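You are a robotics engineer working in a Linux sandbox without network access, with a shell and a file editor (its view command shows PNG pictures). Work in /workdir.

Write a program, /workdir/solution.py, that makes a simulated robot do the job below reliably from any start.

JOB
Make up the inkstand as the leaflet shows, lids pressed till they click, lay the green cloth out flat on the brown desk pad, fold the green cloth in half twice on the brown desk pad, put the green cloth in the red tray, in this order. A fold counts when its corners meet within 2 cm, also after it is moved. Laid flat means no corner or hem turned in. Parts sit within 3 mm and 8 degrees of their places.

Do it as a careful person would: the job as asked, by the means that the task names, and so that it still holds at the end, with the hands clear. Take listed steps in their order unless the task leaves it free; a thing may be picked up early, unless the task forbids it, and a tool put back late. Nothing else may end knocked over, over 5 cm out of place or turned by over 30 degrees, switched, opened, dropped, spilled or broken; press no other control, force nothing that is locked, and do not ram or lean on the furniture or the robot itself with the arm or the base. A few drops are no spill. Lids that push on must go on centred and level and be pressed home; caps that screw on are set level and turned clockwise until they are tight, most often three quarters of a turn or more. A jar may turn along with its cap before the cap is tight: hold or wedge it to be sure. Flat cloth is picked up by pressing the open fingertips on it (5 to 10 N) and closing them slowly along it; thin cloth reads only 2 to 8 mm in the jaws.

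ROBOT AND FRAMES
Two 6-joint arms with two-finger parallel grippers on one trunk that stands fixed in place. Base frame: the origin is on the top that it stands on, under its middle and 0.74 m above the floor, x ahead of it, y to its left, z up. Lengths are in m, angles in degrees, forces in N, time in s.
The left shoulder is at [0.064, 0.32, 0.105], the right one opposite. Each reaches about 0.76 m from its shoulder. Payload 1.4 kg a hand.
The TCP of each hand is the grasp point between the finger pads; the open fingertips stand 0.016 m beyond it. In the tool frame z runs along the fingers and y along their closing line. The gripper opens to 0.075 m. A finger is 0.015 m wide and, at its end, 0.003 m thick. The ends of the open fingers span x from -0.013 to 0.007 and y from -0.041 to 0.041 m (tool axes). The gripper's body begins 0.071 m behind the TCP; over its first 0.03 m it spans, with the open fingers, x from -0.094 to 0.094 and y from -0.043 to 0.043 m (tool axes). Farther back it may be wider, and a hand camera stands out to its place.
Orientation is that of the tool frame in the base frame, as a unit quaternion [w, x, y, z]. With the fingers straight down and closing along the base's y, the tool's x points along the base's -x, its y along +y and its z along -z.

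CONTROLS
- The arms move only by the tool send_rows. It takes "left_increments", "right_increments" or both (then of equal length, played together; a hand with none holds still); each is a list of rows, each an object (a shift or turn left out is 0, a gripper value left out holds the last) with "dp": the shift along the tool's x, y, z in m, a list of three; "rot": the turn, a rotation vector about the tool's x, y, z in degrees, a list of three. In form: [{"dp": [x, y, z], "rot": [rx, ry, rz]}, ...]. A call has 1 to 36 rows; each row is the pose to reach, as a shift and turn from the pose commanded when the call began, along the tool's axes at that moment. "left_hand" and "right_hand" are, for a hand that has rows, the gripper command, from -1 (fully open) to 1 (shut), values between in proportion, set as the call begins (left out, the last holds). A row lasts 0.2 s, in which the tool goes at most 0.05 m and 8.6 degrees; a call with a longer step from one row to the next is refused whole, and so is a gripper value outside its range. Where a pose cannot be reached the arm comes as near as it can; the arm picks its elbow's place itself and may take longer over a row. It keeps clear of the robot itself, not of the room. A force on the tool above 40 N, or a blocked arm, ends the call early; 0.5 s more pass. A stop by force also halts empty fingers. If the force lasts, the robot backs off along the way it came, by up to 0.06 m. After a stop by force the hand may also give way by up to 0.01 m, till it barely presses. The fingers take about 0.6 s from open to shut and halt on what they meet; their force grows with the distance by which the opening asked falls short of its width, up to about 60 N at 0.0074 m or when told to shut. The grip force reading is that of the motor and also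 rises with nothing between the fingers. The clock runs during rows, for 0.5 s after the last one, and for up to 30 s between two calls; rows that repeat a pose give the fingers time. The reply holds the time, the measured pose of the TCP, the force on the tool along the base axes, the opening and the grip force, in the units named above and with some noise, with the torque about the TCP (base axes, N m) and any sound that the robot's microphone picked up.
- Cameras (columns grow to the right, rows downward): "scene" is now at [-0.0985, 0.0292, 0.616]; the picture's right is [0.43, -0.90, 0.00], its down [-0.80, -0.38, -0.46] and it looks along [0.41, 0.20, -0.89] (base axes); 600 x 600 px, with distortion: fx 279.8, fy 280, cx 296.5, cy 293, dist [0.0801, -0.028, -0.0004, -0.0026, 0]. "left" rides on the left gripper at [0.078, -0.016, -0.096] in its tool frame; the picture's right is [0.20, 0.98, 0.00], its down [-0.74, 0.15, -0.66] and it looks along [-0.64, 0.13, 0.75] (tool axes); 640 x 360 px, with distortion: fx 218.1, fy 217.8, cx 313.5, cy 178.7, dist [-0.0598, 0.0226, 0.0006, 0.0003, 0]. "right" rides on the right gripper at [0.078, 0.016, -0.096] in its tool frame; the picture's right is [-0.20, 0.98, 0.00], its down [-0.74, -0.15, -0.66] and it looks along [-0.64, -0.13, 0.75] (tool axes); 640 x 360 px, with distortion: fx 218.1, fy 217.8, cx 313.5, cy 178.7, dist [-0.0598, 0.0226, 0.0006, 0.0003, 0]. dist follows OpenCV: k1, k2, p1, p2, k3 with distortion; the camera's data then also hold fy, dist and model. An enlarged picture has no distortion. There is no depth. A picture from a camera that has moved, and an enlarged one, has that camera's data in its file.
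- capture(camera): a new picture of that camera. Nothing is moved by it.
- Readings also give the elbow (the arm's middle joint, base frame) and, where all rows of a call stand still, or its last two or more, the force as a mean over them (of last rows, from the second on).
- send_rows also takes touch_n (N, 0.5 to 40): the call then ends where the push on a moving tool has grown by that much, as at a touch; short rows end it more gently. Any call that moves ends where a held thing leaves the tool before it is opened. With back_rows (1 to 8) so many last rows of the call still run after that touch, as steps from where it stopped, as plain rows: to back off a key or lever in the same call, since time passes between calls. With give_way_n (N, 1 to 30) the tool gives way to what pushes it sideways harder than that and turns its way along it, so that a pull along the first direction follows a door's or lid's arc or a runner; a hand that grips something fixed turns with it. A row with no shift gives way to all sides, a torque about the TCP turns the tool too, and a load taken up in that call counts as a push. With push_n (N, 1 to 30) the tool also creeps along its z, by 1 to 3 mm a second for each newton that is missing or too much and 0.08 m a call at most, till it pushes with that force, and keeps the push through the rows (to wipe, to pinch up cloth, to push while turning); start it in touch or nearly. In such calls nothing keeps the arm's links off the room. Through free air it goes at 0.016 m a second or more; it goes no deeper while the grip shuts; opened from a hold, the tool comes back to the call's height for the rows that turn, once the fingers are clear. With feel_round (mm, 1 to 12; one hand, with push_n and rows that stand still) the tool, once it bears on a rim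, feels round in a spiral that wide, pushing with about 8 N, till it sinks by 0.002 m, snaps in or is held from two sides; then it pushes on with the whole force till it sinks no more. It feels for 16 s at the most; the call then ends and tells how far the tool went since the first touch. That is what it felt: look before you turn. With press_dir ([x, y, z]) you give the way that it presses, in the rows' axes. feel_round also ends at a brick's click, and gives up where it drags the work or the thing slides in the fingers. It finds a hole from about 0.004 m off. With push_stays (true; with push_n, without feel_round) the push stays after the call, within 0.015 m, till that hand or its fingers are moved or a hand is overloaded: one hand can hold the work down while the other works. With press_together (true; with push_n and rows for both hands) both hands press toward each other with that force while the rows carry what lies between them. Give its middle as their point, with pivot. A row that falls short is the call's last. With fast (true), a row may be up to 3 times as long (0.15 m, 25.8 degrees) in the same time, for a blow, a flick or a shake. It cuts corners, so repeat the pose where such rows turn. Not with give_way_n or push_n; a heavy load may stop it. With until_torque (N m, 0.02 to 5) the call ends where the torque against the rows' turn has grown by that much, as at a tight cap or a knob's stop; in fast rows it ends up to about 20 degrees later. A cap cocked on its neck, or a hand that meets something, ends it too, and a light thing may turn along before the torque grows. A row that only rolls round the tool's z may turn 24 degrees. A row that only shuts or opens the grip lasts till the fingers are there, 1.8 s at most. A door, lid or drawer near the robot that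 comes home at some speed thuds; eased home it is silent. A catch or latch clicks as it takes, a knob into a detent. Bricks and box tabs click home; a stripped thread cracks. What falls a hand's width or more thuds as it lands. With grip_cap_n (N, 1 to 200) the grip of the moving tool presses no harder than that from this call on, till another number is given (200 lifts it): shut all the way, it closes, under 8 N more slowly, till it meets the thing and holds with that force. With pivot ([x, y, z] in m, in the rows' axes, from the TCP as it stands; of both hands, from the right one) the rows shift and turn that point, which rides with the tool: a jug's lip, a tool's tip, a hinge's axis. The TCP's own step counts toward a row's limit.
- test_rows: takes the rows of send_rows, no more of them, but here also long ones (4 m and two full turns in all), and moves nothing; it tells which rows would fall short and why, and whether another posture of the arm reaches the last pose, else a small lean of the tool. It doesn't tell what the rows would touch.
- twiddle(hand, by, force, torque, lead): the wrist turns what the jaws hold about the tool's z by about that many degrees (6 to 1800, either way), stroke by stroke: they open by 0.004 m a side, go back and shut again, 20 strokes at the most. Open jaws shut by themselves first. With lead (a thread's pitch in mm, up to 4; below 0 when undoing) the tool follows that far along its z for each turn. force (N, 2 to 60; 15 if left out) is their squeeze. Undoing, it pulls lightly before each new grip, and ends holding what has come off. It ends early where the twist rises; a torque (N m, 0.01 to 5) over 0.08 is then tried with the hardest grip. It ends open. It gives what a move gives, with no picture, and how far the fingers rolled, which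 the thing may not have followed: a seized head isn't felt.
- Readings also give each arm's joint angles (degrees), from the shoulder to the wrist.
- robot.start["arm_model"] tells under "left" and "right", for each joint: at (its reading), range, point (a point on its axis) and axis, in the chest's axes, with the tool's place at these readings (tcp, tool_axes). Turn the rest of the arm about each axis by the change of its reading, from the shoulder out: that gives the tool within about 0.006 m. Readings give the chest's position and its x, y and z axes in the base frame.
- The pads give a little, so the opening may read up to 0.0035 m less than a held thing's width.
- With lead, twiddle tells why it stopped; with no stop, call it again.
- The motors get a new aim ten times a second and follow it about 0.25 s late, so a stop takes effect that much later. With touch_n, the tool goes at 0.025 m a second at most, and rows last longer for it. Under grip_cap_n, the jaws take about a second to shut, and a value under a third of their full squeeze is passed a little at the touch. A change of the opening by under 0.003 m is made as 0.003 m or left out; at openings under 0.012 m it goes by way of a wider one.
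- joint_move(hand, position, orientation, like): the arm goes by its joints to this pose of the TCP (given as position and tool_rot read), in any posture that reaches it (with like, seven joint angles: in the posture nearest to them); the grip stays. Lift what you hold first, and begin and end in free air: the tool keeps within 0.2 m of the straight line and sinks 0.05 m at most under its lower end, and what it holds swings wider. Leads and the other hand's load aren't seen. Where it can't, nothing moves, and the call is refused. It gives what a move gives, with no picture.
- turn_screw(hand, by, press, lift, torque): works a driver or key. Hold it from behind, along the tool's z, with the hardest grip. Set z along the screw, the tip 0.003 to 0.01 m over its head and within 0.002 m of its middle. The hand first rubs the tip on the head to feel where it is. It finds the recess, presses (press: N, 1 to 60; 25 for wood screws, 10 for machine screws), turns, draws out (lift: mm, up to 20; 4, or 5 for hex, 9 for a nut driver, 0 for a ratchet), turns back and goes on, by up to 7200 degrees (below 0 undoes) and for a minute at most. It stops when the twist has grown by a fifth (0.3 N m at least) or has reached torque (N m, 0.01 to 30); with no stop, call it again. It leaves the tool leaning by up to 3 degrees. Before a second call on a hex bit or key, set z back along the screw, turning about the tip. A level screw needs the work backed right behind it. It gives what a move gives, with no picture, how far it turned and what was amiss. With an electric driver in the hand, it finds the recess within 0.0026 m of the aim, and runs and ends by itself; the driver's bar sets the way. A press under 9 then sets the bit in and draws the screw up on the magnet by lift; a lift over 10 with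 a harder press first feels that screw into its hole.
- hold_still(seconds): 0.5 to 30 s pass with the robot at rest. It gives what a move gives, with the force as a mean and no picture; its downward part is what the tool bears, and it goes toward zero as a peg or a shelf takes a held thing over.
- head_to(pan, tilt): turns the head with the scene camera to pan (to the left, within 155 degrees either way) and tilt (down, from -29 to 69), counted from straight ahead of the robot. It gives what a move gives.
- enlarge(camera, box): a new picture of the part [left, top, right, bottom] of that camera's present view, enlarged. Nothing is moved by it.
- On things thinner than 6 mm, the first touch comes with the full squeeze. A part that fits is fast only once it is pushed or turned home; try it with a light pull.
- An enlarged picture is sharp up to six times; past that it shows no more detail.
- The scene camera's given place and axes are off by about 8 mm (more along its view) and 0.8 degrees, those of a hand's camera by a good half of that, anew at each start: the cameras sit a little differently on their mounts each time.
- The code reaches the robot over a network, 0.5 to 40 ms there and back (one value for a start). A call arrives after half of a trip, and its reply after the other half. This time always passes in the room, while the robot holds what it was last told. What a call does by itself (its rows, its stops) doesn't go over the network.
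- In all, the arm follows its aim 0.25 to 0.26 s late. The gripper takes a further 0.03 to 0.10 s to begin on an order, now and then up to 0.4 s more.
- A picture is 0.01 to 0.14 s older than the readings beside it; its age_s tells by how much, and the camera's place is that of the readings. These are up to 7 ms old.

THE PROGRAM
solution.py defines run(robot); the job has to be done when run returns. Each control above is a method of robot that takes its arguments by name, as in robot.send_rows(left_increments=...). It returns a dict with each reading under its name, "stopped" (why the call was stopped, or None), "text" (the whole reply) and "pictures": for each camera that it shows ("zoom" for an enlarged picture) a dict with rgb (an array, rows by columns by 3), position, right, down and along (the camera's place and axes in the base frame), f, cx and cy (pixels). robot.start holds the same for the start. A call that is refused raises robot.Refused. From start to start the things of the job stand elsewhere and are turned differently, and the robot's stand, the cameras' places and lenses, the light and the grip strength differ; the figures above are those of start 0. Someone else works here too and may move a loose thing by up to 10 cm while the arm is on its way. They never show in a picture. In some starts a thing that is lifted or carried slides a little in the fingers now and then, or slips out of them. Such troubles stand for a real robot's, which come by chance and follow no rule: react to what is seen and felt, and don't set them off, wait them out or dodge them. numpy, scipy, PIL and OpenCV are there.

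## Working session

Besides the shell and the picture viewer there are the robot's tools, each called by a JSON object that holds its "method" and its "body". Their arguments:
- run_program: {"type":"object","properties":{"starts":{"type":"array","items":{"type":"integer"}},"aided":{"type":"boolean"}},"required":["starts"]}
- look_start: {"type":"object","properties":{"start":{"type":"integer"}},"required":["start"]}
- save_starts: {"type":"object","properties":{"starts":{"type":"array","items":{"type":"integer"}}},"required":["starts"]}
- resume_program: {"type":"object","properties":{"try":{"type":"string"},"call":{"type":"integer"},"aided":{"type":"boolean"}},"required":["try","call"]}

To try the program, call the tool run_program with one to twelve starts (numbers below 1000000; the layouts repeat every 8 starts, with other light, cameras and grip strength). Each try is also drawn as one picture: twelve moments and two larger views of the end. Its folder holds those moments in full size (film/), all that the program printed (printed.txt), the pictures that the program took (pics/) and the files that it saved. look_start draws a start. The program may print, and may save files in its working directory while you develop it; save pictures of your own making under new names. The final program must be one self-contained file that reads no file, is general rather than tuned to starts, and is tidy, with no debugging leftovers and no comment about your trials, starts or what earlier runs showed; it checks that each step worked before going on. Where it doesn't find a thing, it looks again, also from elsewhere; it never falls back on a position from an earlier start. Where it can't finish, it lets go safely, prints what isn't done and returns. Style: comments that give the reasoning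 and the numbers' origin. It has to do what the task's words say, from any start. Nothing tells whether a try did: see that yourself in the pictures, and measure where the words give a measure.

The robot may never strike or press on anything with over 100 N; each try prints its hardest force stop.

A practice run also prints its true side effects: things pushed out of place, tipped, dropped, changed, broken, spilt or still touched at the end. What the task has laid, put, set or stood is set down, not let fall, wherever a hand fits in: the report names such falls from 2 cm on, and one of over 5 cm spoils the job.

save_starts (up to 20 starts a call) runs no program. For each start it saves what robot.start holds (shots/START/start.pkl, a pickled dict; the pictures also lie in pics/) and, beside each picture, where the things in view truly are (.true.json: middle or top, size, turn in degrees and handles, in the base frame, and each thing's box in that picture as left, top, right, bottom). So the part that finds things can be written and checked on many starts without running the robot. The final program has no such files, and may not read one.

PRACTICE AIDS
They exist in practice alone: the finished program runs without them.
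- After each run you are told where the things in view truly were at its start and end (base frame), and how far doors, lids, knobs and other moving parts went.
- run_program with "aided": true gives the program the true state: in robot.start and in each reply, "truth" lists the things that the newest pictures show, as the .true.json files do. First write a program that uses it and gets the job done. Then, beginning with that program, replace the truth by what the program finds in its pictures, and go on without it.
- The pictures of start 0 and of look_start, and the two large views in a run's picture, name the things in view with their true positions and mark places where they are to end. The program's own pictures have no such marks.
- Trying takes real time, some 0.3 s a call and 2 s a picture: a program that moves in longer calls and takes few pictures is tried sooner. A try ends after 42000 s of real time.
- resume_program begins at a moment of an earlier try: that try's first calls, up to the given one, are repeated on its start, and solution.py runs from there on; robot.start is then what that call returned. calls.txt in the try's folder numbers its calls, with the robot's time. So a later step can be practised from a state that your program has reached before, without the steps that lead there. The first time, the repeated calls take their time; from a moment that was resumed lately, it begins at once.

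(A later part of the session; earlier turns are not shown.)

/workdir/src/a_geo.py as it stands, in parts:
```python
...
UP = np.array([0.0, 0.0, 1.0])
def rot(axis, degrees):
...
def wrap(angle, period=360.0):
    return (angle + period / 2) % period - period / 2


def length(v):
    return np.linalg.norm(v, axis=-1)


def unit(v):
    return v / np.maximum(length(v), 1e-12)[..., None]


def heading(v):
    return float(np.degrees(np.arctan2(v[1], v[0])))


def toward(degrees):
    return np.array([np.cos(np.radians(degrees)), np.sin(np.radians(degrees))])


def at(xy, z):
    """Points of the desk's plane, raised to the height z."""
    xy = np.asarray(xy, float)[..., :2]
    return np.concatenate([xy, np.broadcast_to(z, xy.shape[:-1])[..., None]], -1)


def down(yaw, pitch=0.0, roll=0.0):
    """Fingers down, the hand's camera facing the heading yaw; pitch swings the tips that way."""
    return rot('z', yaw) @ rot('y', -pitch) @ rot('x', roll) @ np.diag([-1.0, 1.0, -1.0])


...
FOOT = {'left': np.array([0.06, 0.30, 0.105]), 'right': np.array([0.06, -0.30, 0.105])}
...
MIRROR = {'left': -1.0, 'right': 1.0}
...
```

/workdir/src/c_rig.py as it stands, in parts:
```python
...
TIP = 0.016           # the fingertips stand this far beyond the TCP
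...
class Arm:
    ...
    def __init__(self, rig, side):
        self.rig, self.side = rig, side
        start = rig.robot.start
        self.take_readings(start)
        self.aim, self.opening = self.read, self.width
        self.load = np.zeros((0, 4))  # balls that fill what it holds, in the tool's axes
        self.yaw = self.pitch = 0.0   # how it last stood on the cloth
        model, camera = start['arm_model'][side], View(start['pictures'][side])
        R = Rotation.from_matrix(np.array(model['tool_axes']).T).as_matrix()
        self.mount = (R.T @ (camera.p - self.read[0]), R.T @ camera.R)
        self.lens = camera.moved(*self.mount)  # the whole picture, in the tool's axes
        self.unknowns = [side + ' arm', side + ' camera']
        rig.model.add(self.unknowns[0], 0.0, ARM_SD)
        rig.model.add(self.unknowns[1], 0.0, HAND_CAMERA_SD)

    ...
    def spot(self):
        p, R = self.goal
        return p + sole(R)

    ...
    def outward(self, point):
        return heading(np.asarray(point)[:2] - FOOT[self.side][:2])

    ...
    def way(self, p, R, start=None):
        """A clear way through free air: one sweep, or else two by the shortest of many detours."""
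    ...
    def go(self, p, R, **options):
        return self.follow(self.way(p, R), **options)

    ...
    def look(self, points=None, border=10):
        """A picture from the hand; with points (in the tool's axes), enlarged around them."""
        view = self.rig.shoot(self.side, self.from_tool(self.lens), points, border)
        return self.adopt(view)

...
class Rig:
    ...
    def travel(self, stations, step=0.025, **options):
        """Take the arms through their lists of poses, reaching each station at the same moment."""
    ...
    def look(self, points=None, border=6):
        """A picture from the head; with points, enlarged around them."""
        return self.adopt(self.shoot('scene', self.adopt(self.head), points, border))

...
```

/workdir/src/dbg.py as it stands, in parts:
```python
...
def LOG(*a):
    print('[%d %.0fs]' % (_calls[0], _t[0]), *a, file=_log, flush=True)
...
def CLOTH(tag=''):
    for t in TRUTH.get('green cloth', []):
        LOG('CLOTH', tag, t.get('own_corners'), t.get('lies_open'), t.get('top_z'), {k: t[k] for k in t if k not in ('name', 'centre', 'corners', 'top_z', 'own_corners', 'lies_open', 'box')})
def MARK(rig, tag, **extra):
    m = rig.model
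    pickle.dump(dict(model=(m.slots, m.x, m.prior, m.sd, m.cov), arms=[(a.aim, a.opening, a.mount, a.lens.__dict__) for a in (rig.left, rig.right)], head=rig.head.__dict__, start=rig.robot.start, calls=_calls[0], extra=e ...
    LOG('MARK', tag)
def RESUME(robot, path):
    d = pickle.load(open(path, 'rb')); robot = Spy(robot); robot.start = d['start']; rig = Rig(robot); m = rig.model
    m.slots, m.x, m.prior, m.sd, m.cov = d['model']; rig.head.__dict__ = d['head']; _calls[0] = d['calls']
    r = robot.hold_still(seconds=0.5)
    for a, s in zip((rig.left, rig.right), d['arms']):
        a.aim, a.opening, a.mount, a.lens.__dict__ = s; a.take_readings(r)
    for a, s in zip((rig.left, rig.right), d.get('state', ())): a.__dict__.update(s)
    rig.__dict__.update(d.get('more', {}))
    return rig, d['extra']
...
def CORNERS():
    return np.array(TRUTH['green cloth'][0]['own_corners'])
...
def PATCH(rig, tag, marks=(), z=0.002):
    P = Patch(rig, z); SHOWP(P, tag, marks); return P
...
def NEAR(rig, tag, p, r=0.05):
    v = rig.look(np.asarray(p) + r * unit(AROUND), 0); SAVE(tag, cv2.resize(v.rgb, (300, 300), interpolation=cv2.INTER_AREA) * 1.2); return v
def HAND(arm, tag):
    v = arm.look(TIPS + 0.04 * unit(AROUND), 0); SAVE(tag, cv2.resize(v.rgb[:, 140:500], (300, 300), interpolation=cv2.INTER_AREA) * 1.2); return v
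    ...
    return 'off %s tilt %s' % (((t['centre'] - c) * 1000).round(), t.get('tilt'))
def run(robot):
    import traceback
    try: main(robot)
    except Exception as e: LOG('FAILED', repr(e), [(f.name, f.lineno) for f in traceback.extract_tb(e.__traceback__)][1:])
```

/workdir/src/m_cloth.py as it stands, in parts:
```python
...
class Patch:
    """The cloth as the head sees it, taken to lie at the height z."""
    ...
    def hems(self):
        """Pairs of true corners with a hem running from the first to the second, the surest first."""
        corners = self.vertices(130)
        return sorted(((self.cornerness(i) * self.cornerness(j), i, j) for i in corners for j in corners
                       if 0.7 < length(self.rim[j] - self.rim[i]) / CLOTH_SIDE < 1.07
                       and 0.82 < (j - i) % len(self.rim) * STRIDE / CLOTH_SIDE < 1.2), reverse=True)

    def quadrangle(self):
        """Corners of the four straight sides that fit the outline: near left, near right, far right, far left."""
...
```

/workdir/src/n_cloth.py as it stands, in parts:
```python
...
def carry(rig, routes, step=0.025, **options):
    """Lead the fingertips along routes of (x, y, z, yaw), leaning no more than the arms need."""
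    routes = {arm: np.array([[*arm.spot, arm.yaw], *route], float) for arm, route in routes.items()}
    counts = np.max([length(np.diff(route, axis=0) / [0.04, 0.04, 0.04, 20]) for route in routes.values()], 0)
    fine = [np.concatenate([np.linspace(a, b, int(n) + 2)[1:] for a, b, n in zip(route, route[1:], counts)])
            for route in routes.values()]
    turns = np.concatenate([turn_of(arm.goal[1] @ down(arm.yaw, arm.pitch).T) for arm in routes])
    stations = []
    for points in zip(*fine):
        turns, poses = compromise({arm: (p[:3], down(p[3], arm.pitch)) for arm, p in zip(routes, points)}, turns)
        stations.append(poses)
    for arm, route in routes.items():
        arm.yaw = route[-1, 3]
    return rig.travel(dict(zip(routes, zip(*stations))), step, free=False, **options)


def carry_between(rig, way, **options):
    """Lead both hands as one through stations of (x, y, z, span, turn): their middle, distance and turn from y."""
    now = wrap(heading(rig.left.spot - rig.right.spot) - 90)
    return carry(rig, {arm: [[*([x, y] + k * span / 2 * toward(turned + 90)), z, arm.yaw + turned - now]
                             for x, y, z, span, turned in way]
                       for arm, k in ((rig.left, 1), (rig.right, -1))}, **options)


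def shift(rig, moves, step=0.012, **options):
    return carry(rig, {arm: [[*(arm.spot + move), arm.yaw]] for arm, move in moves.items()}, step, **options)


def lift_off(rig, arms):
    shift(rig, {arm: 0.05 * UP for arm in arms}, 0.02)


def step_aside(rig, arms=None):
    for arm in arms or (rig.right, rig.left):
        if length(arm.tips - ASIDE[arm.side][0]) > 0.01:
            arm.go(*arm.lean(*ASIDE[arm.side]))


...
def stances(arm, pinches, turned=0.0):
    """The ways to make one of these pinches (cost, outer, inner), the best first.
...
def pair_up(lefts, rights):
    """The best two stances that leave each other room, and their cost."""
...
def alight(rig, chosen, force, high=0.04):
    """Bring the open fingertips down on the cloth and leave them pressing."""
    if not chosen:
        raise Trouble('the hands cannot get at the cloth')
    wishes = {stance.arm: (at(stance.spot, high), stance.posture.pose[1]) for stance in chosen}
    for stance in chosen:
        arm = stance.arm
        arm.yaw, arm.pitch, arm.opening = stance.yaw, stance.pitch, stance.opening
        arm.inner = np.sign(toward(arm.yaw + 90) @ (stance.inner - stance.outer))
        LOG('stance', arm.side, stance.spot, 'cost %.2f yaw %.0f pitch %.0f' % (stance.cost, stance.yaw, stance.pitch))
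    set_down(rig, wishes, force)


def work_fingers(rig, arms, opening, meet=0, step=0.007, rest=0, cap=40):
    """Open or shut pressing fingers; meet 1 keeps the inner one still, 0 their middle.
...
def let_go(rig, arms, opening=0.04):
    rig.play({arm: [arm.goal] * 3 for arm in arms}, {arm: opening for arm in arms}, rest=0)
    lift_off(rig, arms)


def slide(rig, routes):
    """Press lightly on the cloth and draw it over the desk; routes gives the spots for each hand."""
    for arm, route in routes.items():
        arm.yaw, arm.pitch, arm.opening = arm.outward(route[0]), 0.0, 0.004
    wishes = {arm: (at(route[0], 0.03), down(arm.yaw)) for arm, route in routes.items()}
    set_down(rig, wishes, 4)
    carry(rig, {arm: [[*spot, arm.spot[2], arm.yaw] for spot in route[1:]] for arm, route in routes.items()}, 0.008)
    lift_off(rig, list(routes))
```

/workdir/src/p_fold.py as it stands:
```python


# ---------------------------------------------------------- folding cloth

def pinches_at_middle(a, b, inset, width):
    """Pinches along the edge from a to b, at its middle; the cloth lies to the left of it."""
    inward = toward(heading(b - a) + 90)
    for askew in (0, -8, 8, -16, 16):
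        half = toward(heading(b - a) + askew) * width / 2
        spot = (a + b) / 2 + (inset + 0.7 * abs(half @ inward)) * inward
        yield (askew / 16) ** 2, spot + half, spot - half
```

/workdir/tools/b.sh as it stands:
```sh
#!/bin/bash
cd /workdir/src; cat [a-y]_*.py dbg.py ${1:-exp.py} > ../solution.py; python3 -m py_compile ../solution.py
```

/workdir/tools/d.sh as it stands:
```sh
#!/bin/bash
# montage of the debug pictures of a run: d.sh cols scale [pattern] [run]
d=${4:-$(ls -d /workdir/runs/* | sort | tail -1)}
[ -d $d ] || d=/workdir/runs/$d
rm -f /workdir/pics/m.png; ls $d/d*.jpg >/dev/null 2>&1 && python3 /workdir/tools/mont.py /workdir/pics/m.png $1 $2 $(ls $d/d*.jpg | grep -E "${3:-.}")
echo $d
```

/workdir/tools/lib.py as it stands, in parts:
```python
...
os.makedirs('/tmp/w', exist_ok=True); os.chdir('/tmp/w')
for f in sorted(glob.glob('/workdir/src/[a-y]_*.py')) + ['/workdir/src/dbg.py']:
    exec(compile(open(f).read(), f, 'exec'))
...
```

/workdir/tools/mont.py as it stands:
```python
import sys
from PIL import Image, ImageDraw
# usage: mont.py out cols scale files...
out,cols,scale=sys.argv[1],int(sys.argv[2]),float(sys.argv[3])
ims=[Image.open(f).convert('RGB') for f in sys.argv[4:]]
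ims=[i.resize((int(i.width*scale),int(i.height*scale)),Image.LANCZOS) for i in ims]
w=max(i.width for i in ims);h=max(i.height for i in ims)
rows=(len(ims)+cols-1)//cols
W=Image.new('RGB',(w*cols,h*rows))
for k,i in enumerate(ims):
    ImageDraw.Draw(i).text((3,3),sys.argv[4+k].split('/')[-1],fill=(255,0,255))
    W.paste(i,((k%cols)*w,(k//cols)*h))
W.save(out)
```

```bash
cd /workdir && d=$(tools/d.sh 2 0.8); cut -c1-200 $d/log.txt
```

```text
[226 344s] CLOTH 1 strip area 0.53 [[0.416, 0.045, 0.001], [0.333, 0.344, 0.008], [0.332, 0.354, 0.001], [0.415, 0.051, 0.001]] 0.51 0.01 {}
[240 375s] CLOTH 2 turned area 0.50 [[0.415, 0.17, 0.001], [0.125, 0.241, 0.01], [0.123, 0.248, 0.001], [0.411, 0.171, 0.001]] 0.5 0.015 {}
[240 375s] MARK turned
```

View /workdir/pics/m.png

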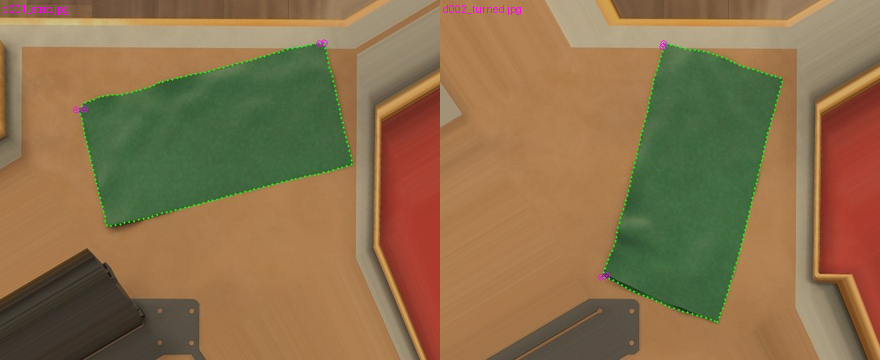

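```bash
cd /workdir && cat > src/exp.py <<'E'
def scoop(pt, head, s, tilt, o):
    Rm = down(head - 90 * s, 0, s * tilt)
    return pt - Rm @ [-0.001, -np.sign(Rm[2, 1]) * (o / 2 + 0.003), TIP], Rm
def main(robot):
    rig, _ = RESUME(robot, '/workdir/runs/059_start0/mark_turned.pkl'); L, R = rig.left, rig.right
    P = Patch(rig); q = P.quadrangle()
    if length(q[3] - q[2]) < 0.2: q = np.roll(q, -1, 0)
    LOG(q.tolist())
    cost, chosen = pair_up(stances(L, list(pinches_at_middle(q[2], q[3], 0.016, 0.075))[:1]), stances(R, list(pinches_at_middle(q[0], q[1], 0.016, 0.075))[:1]))
    alight(rig, chosen, 7)
    work_fingers(rig, [L, R], 0.046, 0); HAND(L, 'h'); HAND(R, 'h')
    lift_off(rig, [L, R])
    N, M = (q[2] + q[3]) / 2, (q[0] + q[1]) / 2; v = unit(N - M)
    W = {L: (N, -v, -1), R: (M, v, 1)}
    pose = lambda a, d, z, o: scoop(at(W[a][0] + d * W[a][1], z), heading(W[a][1]), W[a][2], 55, o)
    for a in W: a.go(*pose(a, -0.03, 0.04, 0.045), opening=0.045)
    NEAR(rig, 'ruck', at((N + M) / 2, 0), 0.12); CLOTH('ruck')
    rig.travel({a: [pose(a, -0.015, 0.002, 0.045)] for a in W}, 0.01); HAND(L, 'h'); HAND(R, 'h'); MARK(rig, 'mouth', N=N, M=M)
    rig.travel({a: [pose(a, 0.02, 0.002, 0.045)] for a in W}, 0.006); HAND(L, 'h'); HAND(R, 'h'); NEAR(rig, 'in', at((N + M) / 2, 0), 0.12)
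    rig.travel({a: [pose(a, 0.02, 0.02, 0.045)] for a in W}, 0.006); HAND(L, 'h'); HAND(R, 'h'); NEAR(rig, 'in', at((N + M) / 2, 0), 0.12)
E
tools/b.sh
```

```text
(no output)
```

{"method": "resume_program", "body": {"try": "059_start0", "call": 240, "aided": true}}

```text
refused: call: 1 to 239 in that try
```

```bash
cd /workdir && d=$(tools/d.sh 6 1); cut -c1-200 $d/log.txt; tail -2 runs/059_start0/calls.txt
```

```text
[226 344s] CLOTH 1 strip area 0.53 [[0.416, 0.045, 0.001], [0.333, 0.344, 0.008], [0.332, 0.354, 0.001], [0.415, 0.051, 0.001]] 0.51 0.01 {}
[240 375s] CLOTH 2 turned area 0.50 [[0.415, 0.17, 0.001], [0.125, 0.241, 0.01], [0.123, 0.248, 0.001], [0.411, 0.171, 0.001]] 0.5 0.015 {}
[240 375s] MARK turned
238 375.0 s capture
239 375.2 s enlarge
```

View /workdir/pics/m.png

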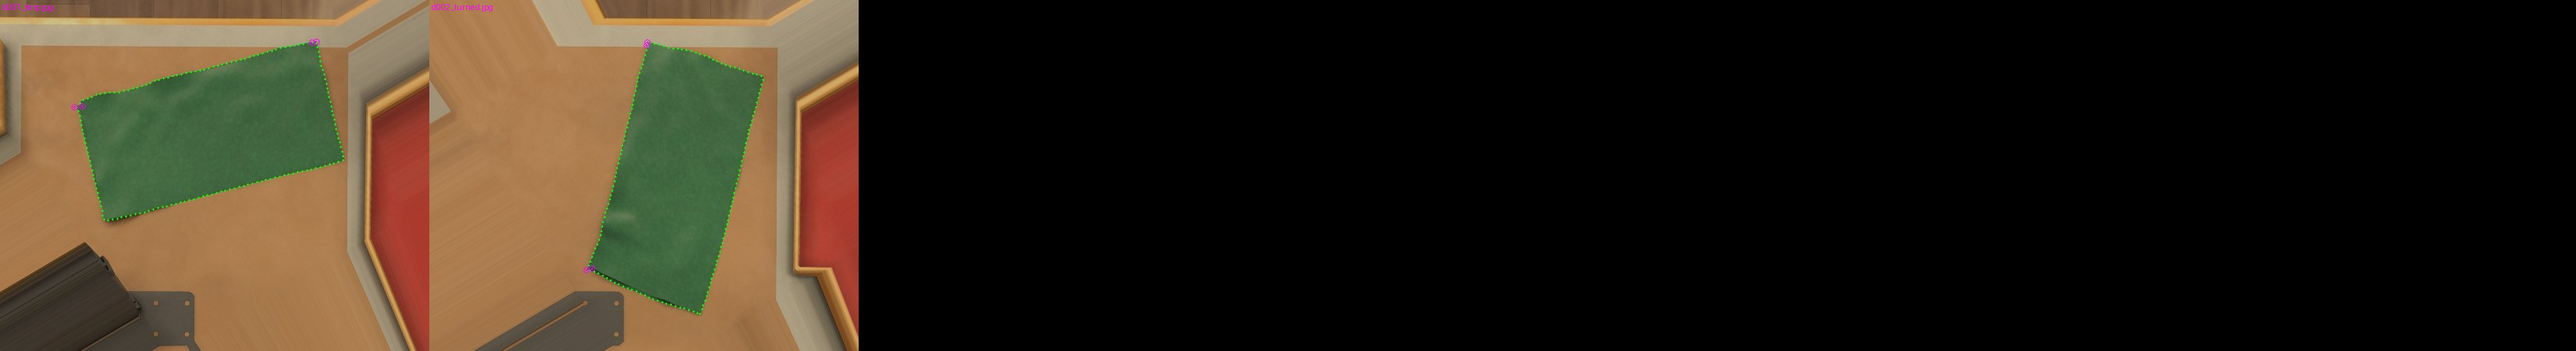

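{"method": "resume_program", "body": {"try": "059_start0", "call": 239, "aided": true}}

```text
start 0: the program ran to its end; ended at 416 s after 31 calls; force stops 0; side effects: signing cloth is still touched; picture: runs/060_start0/film.png
truly, at the start (base frame, m): inkstand base middle [0.11, 0.538, 0.015], turned 94.0 degrees; inkwell middle [0.278, 0.631, 0.027], turned 97.0 degrees; pen socket middle [0.375, 0.525, 0.022], turned 92.0 degrees; desk pen middle [0.355, 0.474, 0.066], turned 92.0 degrees; inkwell middle [0.35, 0.634, 0.027], turned 88.0 degrees; pen socket middle [0.259, 0.522, 0.022], turned 92.0 degrees; desk pen middle [0.283, 0.471, 0.066], turned 92.0 degrees; sand shaker middle [0.317, 0.524, 0.028], turned 92.0 degrees; inkwell lid middle [0.351, 0.574, 0.015], turned 92.0 degrees; inkwell lid middle [0.279, 0.571, 0.015], turned 92.0 degrees; green cloth middle [0.185, 0.217, 0.025], its own corners [[0.276, 0.157, 0.006], [0.256, 0.236, 0.001], [0.128, 0.3, 0.001], [0.152, 0.144, 0.001]], 18% lying open; brown desk pad top [0.2, 0.215, 0.0], turned 90.0 degrees; red tray inside top [0.235, -0.137, 0.005], turned 90.0 degrees; inkstand leaflet middle [-0.139, 0.569, 0.133], turned 78.0 degrees; red tray middle [0.235, -0.137, 0.011], turned 90.0 degrees; inkstand parts tray middle [0.316, 0.558, 0.019], turned 92.0 degrees
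truly, at the end (base frame, m): inkstand base middle [0.11, 0.538, 0.015], turned 94.0 degrees; inkwell middle [0.278, 0.631, 0.027], turned 97.0 degrees; pen socket middle [0.375, 0.525, 0.022], turned 92.0 degrees; desk pen middle [0.355, 0.474, 0.066], turned 92.0 degrees; inkwell middle [0.35, 0.634, 0.027], turned 88.0 degrees; pen socket middle [0.259, 0.522, 0.022], turned 92.0 degrees; desk pen middle [0.283, 0.471, 0.066], turned 92.0 degrees; sand shaker middle [0.317, 0.524, 0.028], turned 92.0 degrees; inkwell lid middle [0.351, 0.574, 0.015], turned 92.0 degrees; inkwell lid middle [0.279, 0.571, 0.015], turned 92.0 degrees; green cloth middle [0.242, 0.138, 0.005], its own corners [[0.403, 0.179, 0.001], [0.127, 0.241, 0.01], [0.122, 0.247, 0.001], [0.398, 0.179, 0.001]], 45% lying open; brown desk pad top [0.2, 0.215, 0.0], turned 90.0 degrees; red tray inside top [0.235, -0.137, 0.005], turned 90.0 degrees; red tray middle [0.235, -0.137, 0.011], turned 90.0 degrees; inkstand parts tray middle [0.316, 0.558, 0.019], turned 92.0 degrees
```

```bash
cd /workdir && d=$(tools/d.sh 6 1); cut -c1-200 $d/log.txt
```

```text
[243 376s] [[0.0631816557454163, 0.09944644804306126], [0.3712063310740778, 0.021318257113669057], [0.41742261418753246, 0.1688065541009545], [0.11844197705395955, 0.24254479693949518]]
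[243 376s] stance left [0.2641 0.1901] cost 0.16 yaw -104 pitch 24
[243 376s] stance right [0.2211 0.0759] cost 0.25 yaw 76 pitch 30
[260 411s] CLOTH ruck [[0.406, 0.178, 0.001], [0.127, 0.241, 0.01], [0.122, 0.247, 0.001], [0.401, 0.178, 0.001]] 0.47 0.024 {}
[263 412s] MARK mouth
```

View /workdir/pics/m.png

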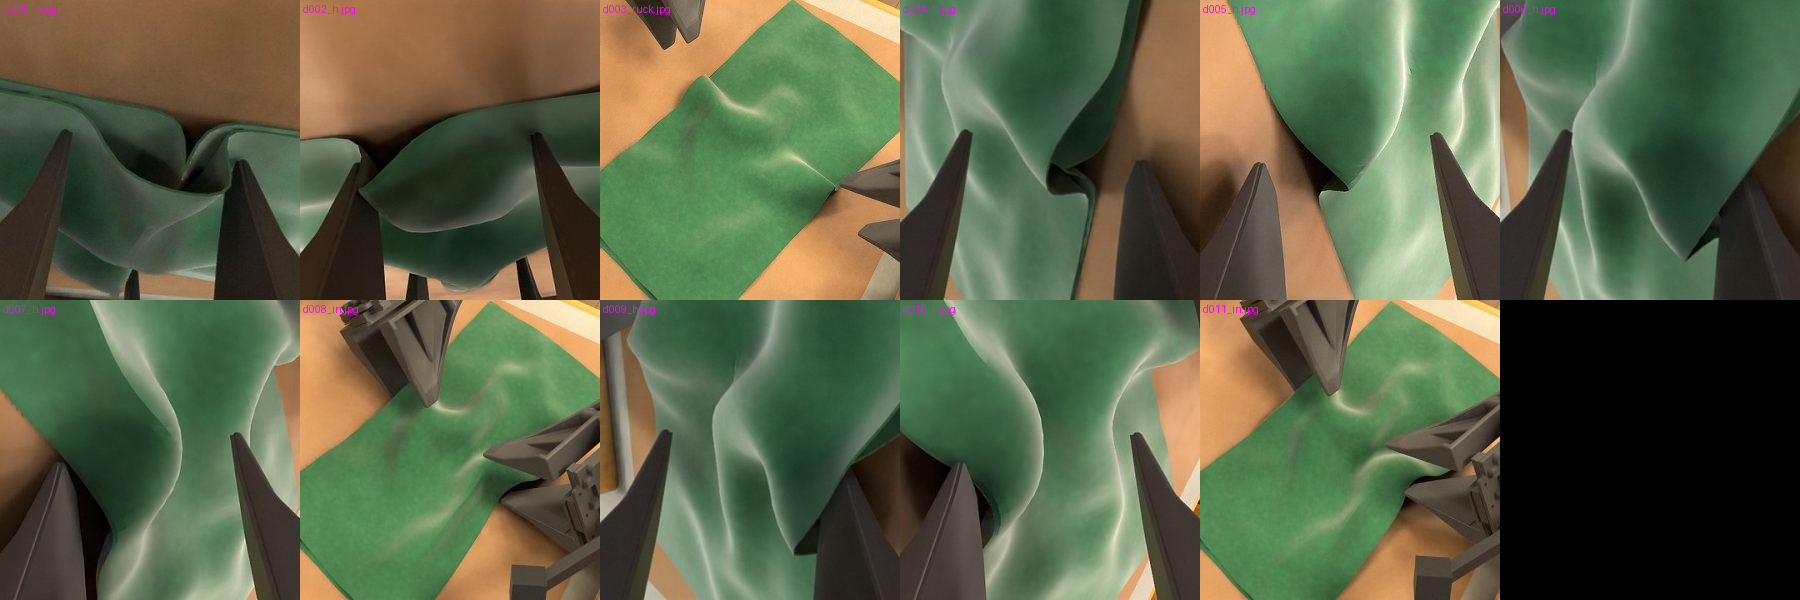

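```bash
cd /workdir && cp src/exp.py src/exp_scoop.txt; cat > src/exp.py <<'E'
def main(robot):
    rig, _ = RESUME(robot, '/workdir/runs/059_start0/mark_turned.pkl'); L, R = rig.left, rig.right
    P = Patch(rig); q = P.quadrangle()
    if length(q[3] - q[2]) < 0.2: q = np.roll(q, -1, 0)
    along = unit(q[3] - q[2]); c0 = CORNERS()
    LOG('centre err', ((c0[[0, 2], :2] + c0[[1, 3], :2]) / 2 - (q[2] + q[3]) / 2) @ along)
    q[3] += along * 0.004
    cost, chosen = pair_up(stances(L, list(pinches_at_middle(q[2], q[3], 0.016, 0.078))[:1]), stances(R, list(pinches_at_middle(q[0], q[1], 0.012, 0.078))[:1]))
    alight(rig, chosen, 8)
    D = lambda: (rig.look(), ((CORNERS() - c0)[[0, 3, 1, 2], :2] @ along * 1000).round())[1]
    work_fingers(rig, [L, R], 0.033, 0); LOG(D()); HAND(L, 'h'); HAND(R, 'h')
    work_fingers(rig, [L, R], 0.019, 0); LOG(D()); HAND(L, 'h'); HAND(R, 'h')
    for cap in (8, 16, 30, 60):
        work_fingers(rig, [L, R], 0.0, 0, 1, 2, cap); LOG(cap, D(), L.width, R.width)
        if max(L.width, R.width) < 0.006: break
    HAND(L, 'h'); HAND(R, 'h')
    span, m, t = length(L.spot - R.spot), (L.spot + R.spot) / 2, heading(L.spot - R.spot) - 90
    carry_between(rig, [(m[0], m[1], 0.08, span, t)]); LOG(D(), L.width, R.width); NEAR(rig, 'up', m + 0.04 * UP, 0.14)
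    carry_between(rig, [(0.30, 0.13, 0.16, span, t), (0.48, 0.13, 0.16, span, 0)]); NEAR(rig, 'hang', [0.48, 0.13, 0.08], 0.12); CLOTH('hang')
    carry_between(rig, [(x, 0.13, z, span, 0) for x, z in [(0.48, 0.06), (0.43, 0.03), (0.26, 0.03), (0.245, 0.010)]]); NEAR(rig, 'n', [0.3, 0.13, 0], 0.12); CLOTH('down')
    MARK(rig, 'down')
    let_go(rig, [L, R], 0.025); step_aside(rig); NEAR(rig, 'n', [0.3, 0.13, 0], 0.12); CLOTH('end'); MARK(rig, 'end')
E
tools/b.sh
```

```text
(no output)
```

{"method": "resume_program", "body": {"try": "059_start0", "call": 239, "aided": true}}

```text
start 0: the program ran to its end; ended at 440 s after 43 calls; force stops 0; side effects: none; picture: runs/061_start0/film.png
truly, at the start (base frame, m): inkstand base middle [0.11, 0.538, 0.015], turned 94.0 degrees; inkwell middle [0.278, 0.631, 0.027], turned 97.0 degrees; pen socket middle [0.375, 0.525, 0.022], turned 92.0 degrees; desk pen middle [0.355, 0.474, 0.066], turned 92.0 degrees; inkwell middle [0.35, 0.634, 0.027], turned 88.0 degrees; pen socket middle [0.259, 0.522, 0.022], turned 92.0 degrees; desk pen middle [0.283, 0.471, 0.066], turned 92.0 degrees; sand shaker middle [0.317, 0.524, 0.028], turned 92.0 degrees; inkwell lid middle [0.351, 0.574, 0.015], turned 92.0 degrees; inkwell lid middle [0.279, 0.571, 0.015], turned 92.0 degrees; green cloth middle [0.185, 0.217, 0.025], its own corners [[0.276, 0.157, 0.006], [0.256, 0.236, 0.001], [0.128, 0.3, 0.001], [0.152, 0.144, 0.001]], 18% lying open; brown desk pad top [0.2, 0.215, 0.0], turned 90.0 degrees; red tray inside top [0.235, -0.137, 0.005], turned 90.0 degrees; inkstand leaflet middle [-0.139, 0.569, 0.133], turned 78.0 degrees; red tray middle [0.235, -0.137, 0.011], turned 90.0 degrees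; inkstand parts tray middle [0.316, 0.558, 0.019], turned 92.0 degrees
truly, at the end (base frame, m): inkstand base middle [0.11, 0.538, 0.015], turned 94.0 degrees; inkwell middle [0.278, 0.631, 0.027], turned 97.0 degrees; pen socket middle [0.375, 0.525, 0.022], turned 92.0 degrees; desk pen middle [0.355, 0.474, 0.066], turned 92.0 degrees; inkwell middle [0.35, 0.634, 0.027], turned 88.0 degrees; pen socket middle [0.259, 0.522, 0.022], turned 92.0 degrees; desk pen middle [0.283, 0.471, 0.066], turned 92.0 degrees; sand shaker middle [0.317, 0.524, 0.028], turned 92.0 degrees; inkwell lid middle [0.351, 0.574, 0.015], turned 92.0 degrees; inkwell lid middle [0.279, 0.571, 0.015], turned 92.0 degrees; green cloth middle [0.298, 0.133, 0.005], its own corners [[0.373, 0.218, 0.001], [0.361, 0.197, 0.001], [0.382, 0.188, 0.001], [0.37, 0.216, 0.001]], 26% lying open; brown desk pad top [0.2, 0.215, 0.0], turned 90.0 degrees; red tray inside top [0.235, -0.137, 0.005], turned 90.0 degrees; inkstand parts tray middle [0.316, 0.558, 0.019], turned 92.0 degrees; red tray middle [0.235, -0.137, 0.011], turned 90.0 degrees
```

```bash
cd /workdir && d=$(tools/d.sh 5 1); cut -c1-200 $d/log.txt
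```

```text
[243 376s] centre err [-0.002   0.0019]
[243 376s] stance left [0.2622 0.1905] cost 0.16 yaw -104 pitch 24
[243 376s] stance right [0.2201 0.0719] cost 0.25 yaw 76 pitch 30
[257 409s] [ 21.  21. -13.  -9.]
[263 412s] [ 27.  25. -18. -13.]
[267 415s] 8 [ 30.  27. -25. -14.] 0.0032 0.0115
[269 416s] 16 [ 30.  27. -25. -14.] 0.0031 0.0032
[273 418s] [ 74.  72. -68. -57.] 0.0031 0.0032
[276 423s] CLOTH hang [[0.491, 0.201, 0.036], [0.462, 0.195, 0.041], [0.48, 0.187, 0.016], [0.49, 0.191, 0.035]] 0.07 0.191 {}
[278 428s] CLOTH down [[0.369, 0.217, 0.001], [0.36, 0.197, 0.001], [0.38, 0.187, 0.001], [0.367, 0.215, 0.001]] 0.23 0.041 {}
[278 428s] MARK down
[283 440s] CLOTH end [[0.373, 0.218, 0.001], [0.361, 0.197, 0.001], [0.382, 0.188, 0.001], [0.37, 0.216, 0.001]] 0.26 0.029 {}
[283 440s] MARK end
```

View /workdir/pics/m.png

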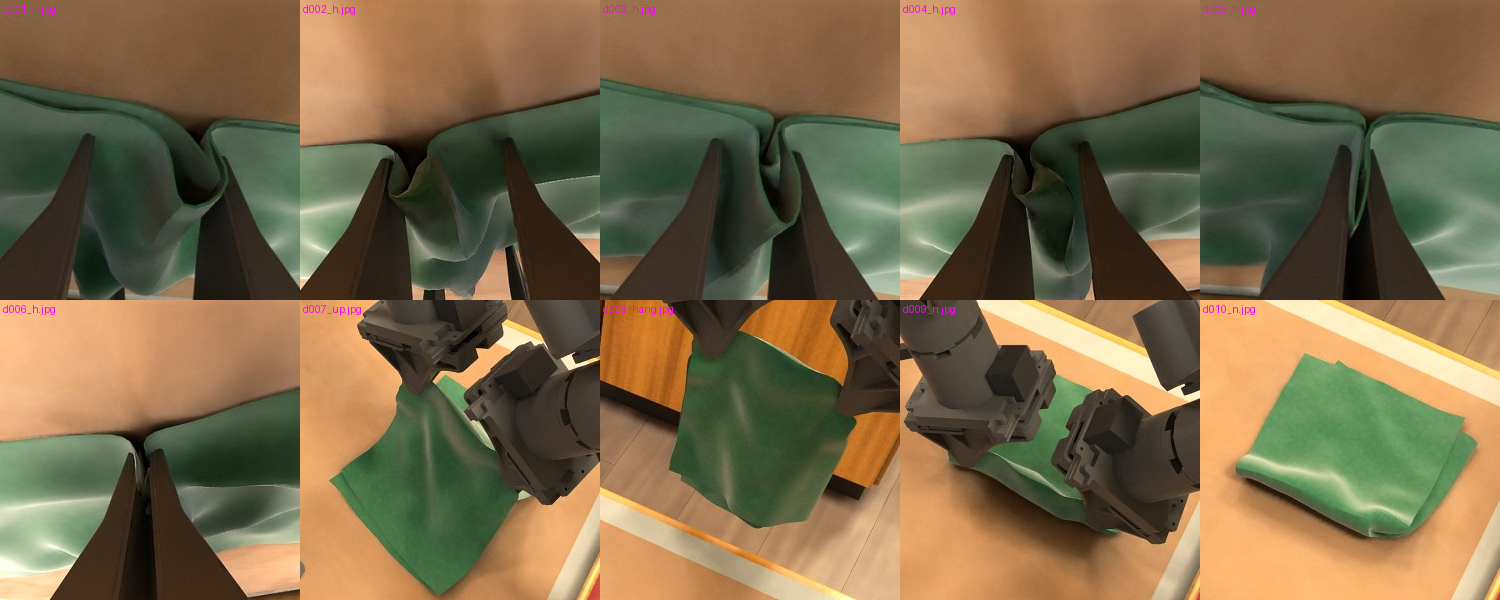

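```bash
cd /workdir
python3 - <<'E'
s=open('/workdir/src/n_cloth.py').read()
s=s.replace("down(arm.yaw, arm.pitch).T","down(arm.yaw, *arm.tilt).T").replace("down(p[3], arm.pitch)","down(p[3], *arm.tilt)")
s=s.replace("arm.yaw, arm.pitch, arm.opening = stance.yaw, stance.pitch, stance.opening","arm.yaw, arm.tilt, arm.opening = stance.yaw, (stance.pitch, 0), stance.opening")
s=s.replace("arm.yaw, arm.pitch, arm.opening = arm.outward(route[0]), 0.0, 0.004","arm.yaw, arm.tilt, arm.opening = arm.outward(route[0]), (0, 0), 0.004")
s=s.replace("[[*spot, arm.spot[2], arm.yaw] for spot in route[1:]]","[[*spot, arm.spot[2], arm.yaw + turned] for *spot, turned in route[1:]]")
s+='''

def square_up(rig, corners, wanted):
    """Slide the cloth from its present corners to the wanted ones by the ends of its shorter diagonal.

    The weave keeps any skew that it is given, and a skew of 2 degrees parts the corners of a fold by 1 cm.
    """
    k = np.argmin(length(corners[:2] - corners[2:]))
    ends = []
    for q in (corners, wanted):
        spots = (q + 0.03 * (unit(np.roll(q, 1, 0) - q) + unit(np.roll(q, -1, 0) - q)))[k::2]
        ends.append([*spots.mean(0), length(spots[0] - spots[1]) / 2, heading(spots[0] - spots[1])])
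    ends[1][3] = ends[0][3] + wrap(ends[1][3] - ends[0][3])
    routes = [np.array([[*([x, y] + sign * half * toward(angle)), angle - ends[0][3]]
                        for x, y, half, angle in np.linspace(*ends, 7)]) for sign in (1, -1)]
    routes.sort(key=lambda route: length(route[:, :2] - FOOT['right'][:2]).max() - length(route[:, :2] - FOOT['left'][:2]).max())
    slide(rig, dict(zip((rig.right, rig.left), routes)))
'''
open('/workdir/src/n_cloth.py','w').write(s)
s=open('/workdir/src/c_rig.py').read()
s=s.replace("self.yaw = self.pitch = 0.0   # how it last stood on the cloth","self.yaw, self.tilt = 0.0, (0, 0)  # how it last stood on the cloth")
open('/workdir/src/c_rig.py','w').write(s)
s=open('/workdir/src/dbg.py').read()
s=s.replace("('yaw', 'pitch', 'inner')","('yaw', 'tilt', 'inner')").replace("_calls[0] = d['calls']","_calls[0] = call or d['calls']").replace("def RESUME(robot, path):","def RESUME(robot, path, call=0):")
s=s.replace("def run(robot):","def SPREAD(tag):\n    c = CORNERS(); LOG('SPREAD', tag, '%.0f' % (1000 * cdist(c, c).max()), ((c - c.mean(0)) * 1000).round().astype(int).tolist(), c.mean(0).round(3), TRUTH['green cloth'][0].get('top_z'))\ndef run(robot):")
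open('/workdir/src/dbg.py','w').write(s)
E
cat >> src/p_fold.py <<'E'


def strip_corners(patch, way):
    """Corners of a cloth folded once, the fold first; way is about the heading from the fold to the hems."""
    q = patch.quadrangle()
    return max((np.roll(q, k, 0) for k in range(4)), key=lambda q: unit(q[2] + q[3] - q[0] - q[1]) @ toward(way))


def oblong(middle, way, across, along):
    return middle + np.array([[-1, 1], [-1, -1], [1, -1], [1, 1]]) * [across / 2, along / 2] @ rot('z', way)[:2, :2].T


def skew(q):
    return wrap(heading(q[0] + q[3] - q[1] - q[2]) - heading(q[2] + q[3] - q[0] - q[1]) - 90)


SCOOP_TILT, SCOOP_OPENING = 55, 0.045


def scooping(arm, point, way):
    """The pose with the end of the lower finger at a point, lying flat and pointing this way."""
    arm.yaw, arm.tilt = way - 90 * MIRROR[arm.side], (0, MIRROR[arm.side] * SCOOP_TILT)
    R = down(arm.yaw, *arm.tilt)
    arm.inner = -np.sign(R[2, 1])
    return point - R @ [-0.001, arm.inner * (SCOOP_OPENING / 2 + 0.003), TIP], R
E
cat > src/exp.py <<'E'
def main(robot):
    rig, _ = RESUME(robot, '/workdir/runs/059_start0/mark_turned.pkl', 239); L, R = rig.left, rig.right
    q = strip_corners(Patch(rig), 80)
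    for _ in range(2):
        LOG('skew %.1f' % skew(q), length(q - np.roll(q, -1, 0)))
        if abs(skew(q)) < 0.8: break
        square_up(rig, q, oblong([0.26, 0.125], 80, 0.155, 0.31)); step_aside(rig); q = strip_corners(PATCH(rig, 'sq'), 80)
    LOG('skew %.1f' % skew(q), length(q - np.roll(q, -1, 0))); MARK(rig, 'square')
    far = unit(q[1] - q[0]) * 0.010; q = q + far
    cost, chosen = pair_up(stances(L, list(pinches_at_middle(q[2], q[3], 0.016, 0.078))[:1]), stances(R, list(pinches_at_middle(q[0], q[1], 0.016, 0.078))[:1]))
    alight(rig, chosen, 8)
    work_fingers(rig, [L, R], 0.035, 0)
    lift_off(rig, [L, R])
    N, M = (q[2] + q[3]) / 2, (q[0] + q[1]) / 2; v = unit(N - M); W = {L: (N, -v), R: (M, v)}
    pose = lambda a, d, z: scooping(a, at(W[a][0] + d * W[a][1], z), heading(W[a][1]))
    step_aside(rig); q = strip_corners(PATCH(rig, 'ruck'), 80) + far; LOG('moved', (q[2] + q[3]) / 2 - N, (q[0] + q[1]) / 2 - M)
    N, M = (q[2] + q[3]) / 2, (q[0] + q[1]) / 2; v = unit(N - M); W = {L: (N, -v), R: (M, v)}
    for a in W: a.go(*pose(a, -0.03, 0.04), opening=SCOOP_OPENING)
    rig.travel({a: [pose(a, -0.015, 0.001)] for a in W}, 0.01); HAND(L, 'h'); HAND(R, 'h')
    rig.travel({a: [pose(a, 0.02, 0.001), pose(a, 0.024, 0.012), pose(a, 0.024, 0.03)] for a in W}, 0.006); NEAR(rig, 'in', at((N + M) / 2, 0), 0.12)
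    work_fingers(rig, [L, R], 0.0, 1, 0.015, 1, 15); LOG(L.width, R.width); HAND(L, 'h'); HAND(R, 'h')
    span, m, t = length(L.spot - R.spot), (L.spot + R.spot) / 2, heading(L.spot - R.spot) - 90
    carry_between(rig, [(m[0], m[1], 0.09, span, t), (0.30, 0.13, 0.16, span, t), (0.48, 0.13, 0.16, span, 0)]); NEAR(rig, 'hang', [0.48, 0.13, 0.08], 0.12); SPREAD('hang')
    carry_between(rig, [(x, 0.13, z, span, 0) for x, z in [(0.48, 0.06), (0.43, 0.025), (0.25, 0.02), (0.235, 0.006)]]); NEAR(rig, 'n', [0.3, 0.13, 0], 0.12); SPREAD('down')
    MARK(rig, 'down')
    work_fingers(rig, [L, R], 0.03, 1, 0.015, 1, 15)
    shift(rig, {L: [0, 0.04, 0.003], R: [0, -0.04, 0.003]}); lift_off(rig, [L, R]); step_aside(rig); NEAR(rig, 'n', [0.3, 0.13, 0], 0.12); SPREAD('end'); MARK(rig, 'end')
E
tools/b.sh
```

```text
(no output)
```

{"method": "resume_program", "body": {"try": "059_start0", "call": 239, "aided": true}}

```text
start 0: the program ran to its end; ended at 507 s after 70 calls; force stops 0; side effects: none; picture: runs/062_start0/film.png
truly, at the start (base frame, m): inkstand base middle [0.11, 0.538, 0.015], turned 94.0 degrees; inkwell middle [0.278, 0.631, 0.027], turned 97.0 degrees; pen socket middle [0.375, 0.525, 0.022], turned 92.0 degrees; desk pen middle [0.355, 0.474, 0.066], turned 92.0 degrees; inkwell middle [0.35, 0.634, 0.027], turned 88.0 degrees; pen socket middle [0.259, 0.522, 0.022], turned 92.0 degrees; desk pen middle [0.283, 0.471, 0.066], turned 92.0 degrees; sand shaker middle [0.317, 0.524, 0.028], turned 92.0 degrees; inkwell lid middle [0.351, 0.574, 0.015], turned 92.0 degrees; inkwell lid middle [0.279, 0.571, 0.015], turned 92.0 degrees; green cloth middle [0.185, 0.217, 0.025], its own corners [[0.276, 0.157, 0.006],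 [0.256, 0.236, 0.001], [0.128, 0.3, 0.001], [0.152, 0.144, 0.001]], 18% lying open; brown desk pad top [0.2, 0.215, 0.0], turned 90.0 degrees; red tray inside top [0.235, -0.137, 0.005], turned 90.0 degrees; inkstand leaflet middle [-0.139, 0.569, 0.133], turned 78.0 degrees; red tray middle [0.235, -0.137, 0.011], turned 90.0 degrees; inkstand parts tray middle [0.316, 0.558, 0.019], turned 92.0 degrees
truly, at the end (base frame, m): inkstand base middle [0.11, 0.538, 0.015], turned 94.0 degrees; inkwell middle [0.278, 0.631, 0.027], turned 97.0 degrees; pen socket middle [0.375, 0.525, 0.022], turned 92.0 degrees; desk pen middle [0.355, 0.474, 0.066], turned 92.0 degrees; inkwell middle [0.35, 0.634, 0.027], turned 88.0 degrees; pen socket middle [0.259, 0.522, 0.022], turned 92.0 degrees; desk pen middle [0.283, 0.471, 0.066], turned 92.0 degrees; sand shaker middle [0.317, 0.524, 0.028], turned 92.0 degrees; inkwell lid middle [0.351, 0.574, 0.015], turned 92.0 degrees; inkwell lid middle [0.279, 0.571, 0.015], turned 92.0 degrees; green cloth middle [0.324, 0.121, 0.006], its own corners [[0.372, 0.226, 0.001], [0.349, 0.224, 0.001], [0.457, 0.085, 0.001], [0.436, 0.113, 0.012]], 31% lying open; brown desk pad top [0.2, 0.215, 0.0], turned 90.0 degrees; red tray inside top [0.235, -0.137, 0.005], turned 90.0 degrees; inkstand parts tray middle [0.316, 0.558, 0.019], turned 92.0 degrees; red tray middle [0.235, -0.137, 0.011], turned 90.0 degrees
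```

```bash
cd /workdir && d=$(tools/d.sh 5 0.7); cut -c1-200 $d/log.txt
```

```text
[242 376s] skew 5.3 [0.3178 0.1547 0.3078 0.1533]
[255 402s] CLOTH 1 sq area 0.51 [[0.427, 0.179, 0.001], [0.129, 0.23, 0.01], [0.126, 0.237, 0.001], [0.422, 0.18, 0.001]] 0.5 0.013 {}
[255 402s] skew 3.8 [0.3185 0.1561 0.3115 0.1544]
[268 427s] CLOTH 2 sq area 0.51 [[0.428, 0.18, 0.001], [0.128, 0.229, 0.009], [0.125, 0.236, 0.001], [0.423, 0.18, 0.001]] 0.5 0.012 {}
[268 427s] skew 3.1 [0.3177 0.156  0.312  0.1549]
[268 427s] MARK square
[268 427s] stance left [0.2823 0.1875] cost 0.16 yaw -100 pitch 24
[268 427s] stance right [0.2528 0.0676] cost 0.25 yaw 80 pitch 30
[286 469s] CLOTH 3 ruck area 0.45 [[0.41, 0.188, 0.001], [0.142, 0.225, 0.011], [0.136, 0.231, 0.001], [0.406, 0.189, 0.001]] 0.44 0.03 {}
[286 469s] moved [-0.0013  0.002 ] [0.0025 0.0037]
[296 485s] 0.0018 0.0016
[300 490s] SPREAD hang 201 [[84, 56, 28], [-14, 51, 19], [-82, -53, -5], [11, -54, -42]] [0.468 0.153 0.006] 0.164
[302 495s] SPREAD down 176 [[-31, 64, -3], [-54, 62, -3], [54, -76, -3], [33, -50, 10]] [0.403 0.162 0.004] 0.038
[302 495s] MARK down
[309 507s] SPREAD end 176 [[-31, 64, -3], [-54, 62, -3], [54, -77, -3], [33, -49, 8]] [0.403 0.162 0.004] 0.039
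[309 507s] MARK end
```

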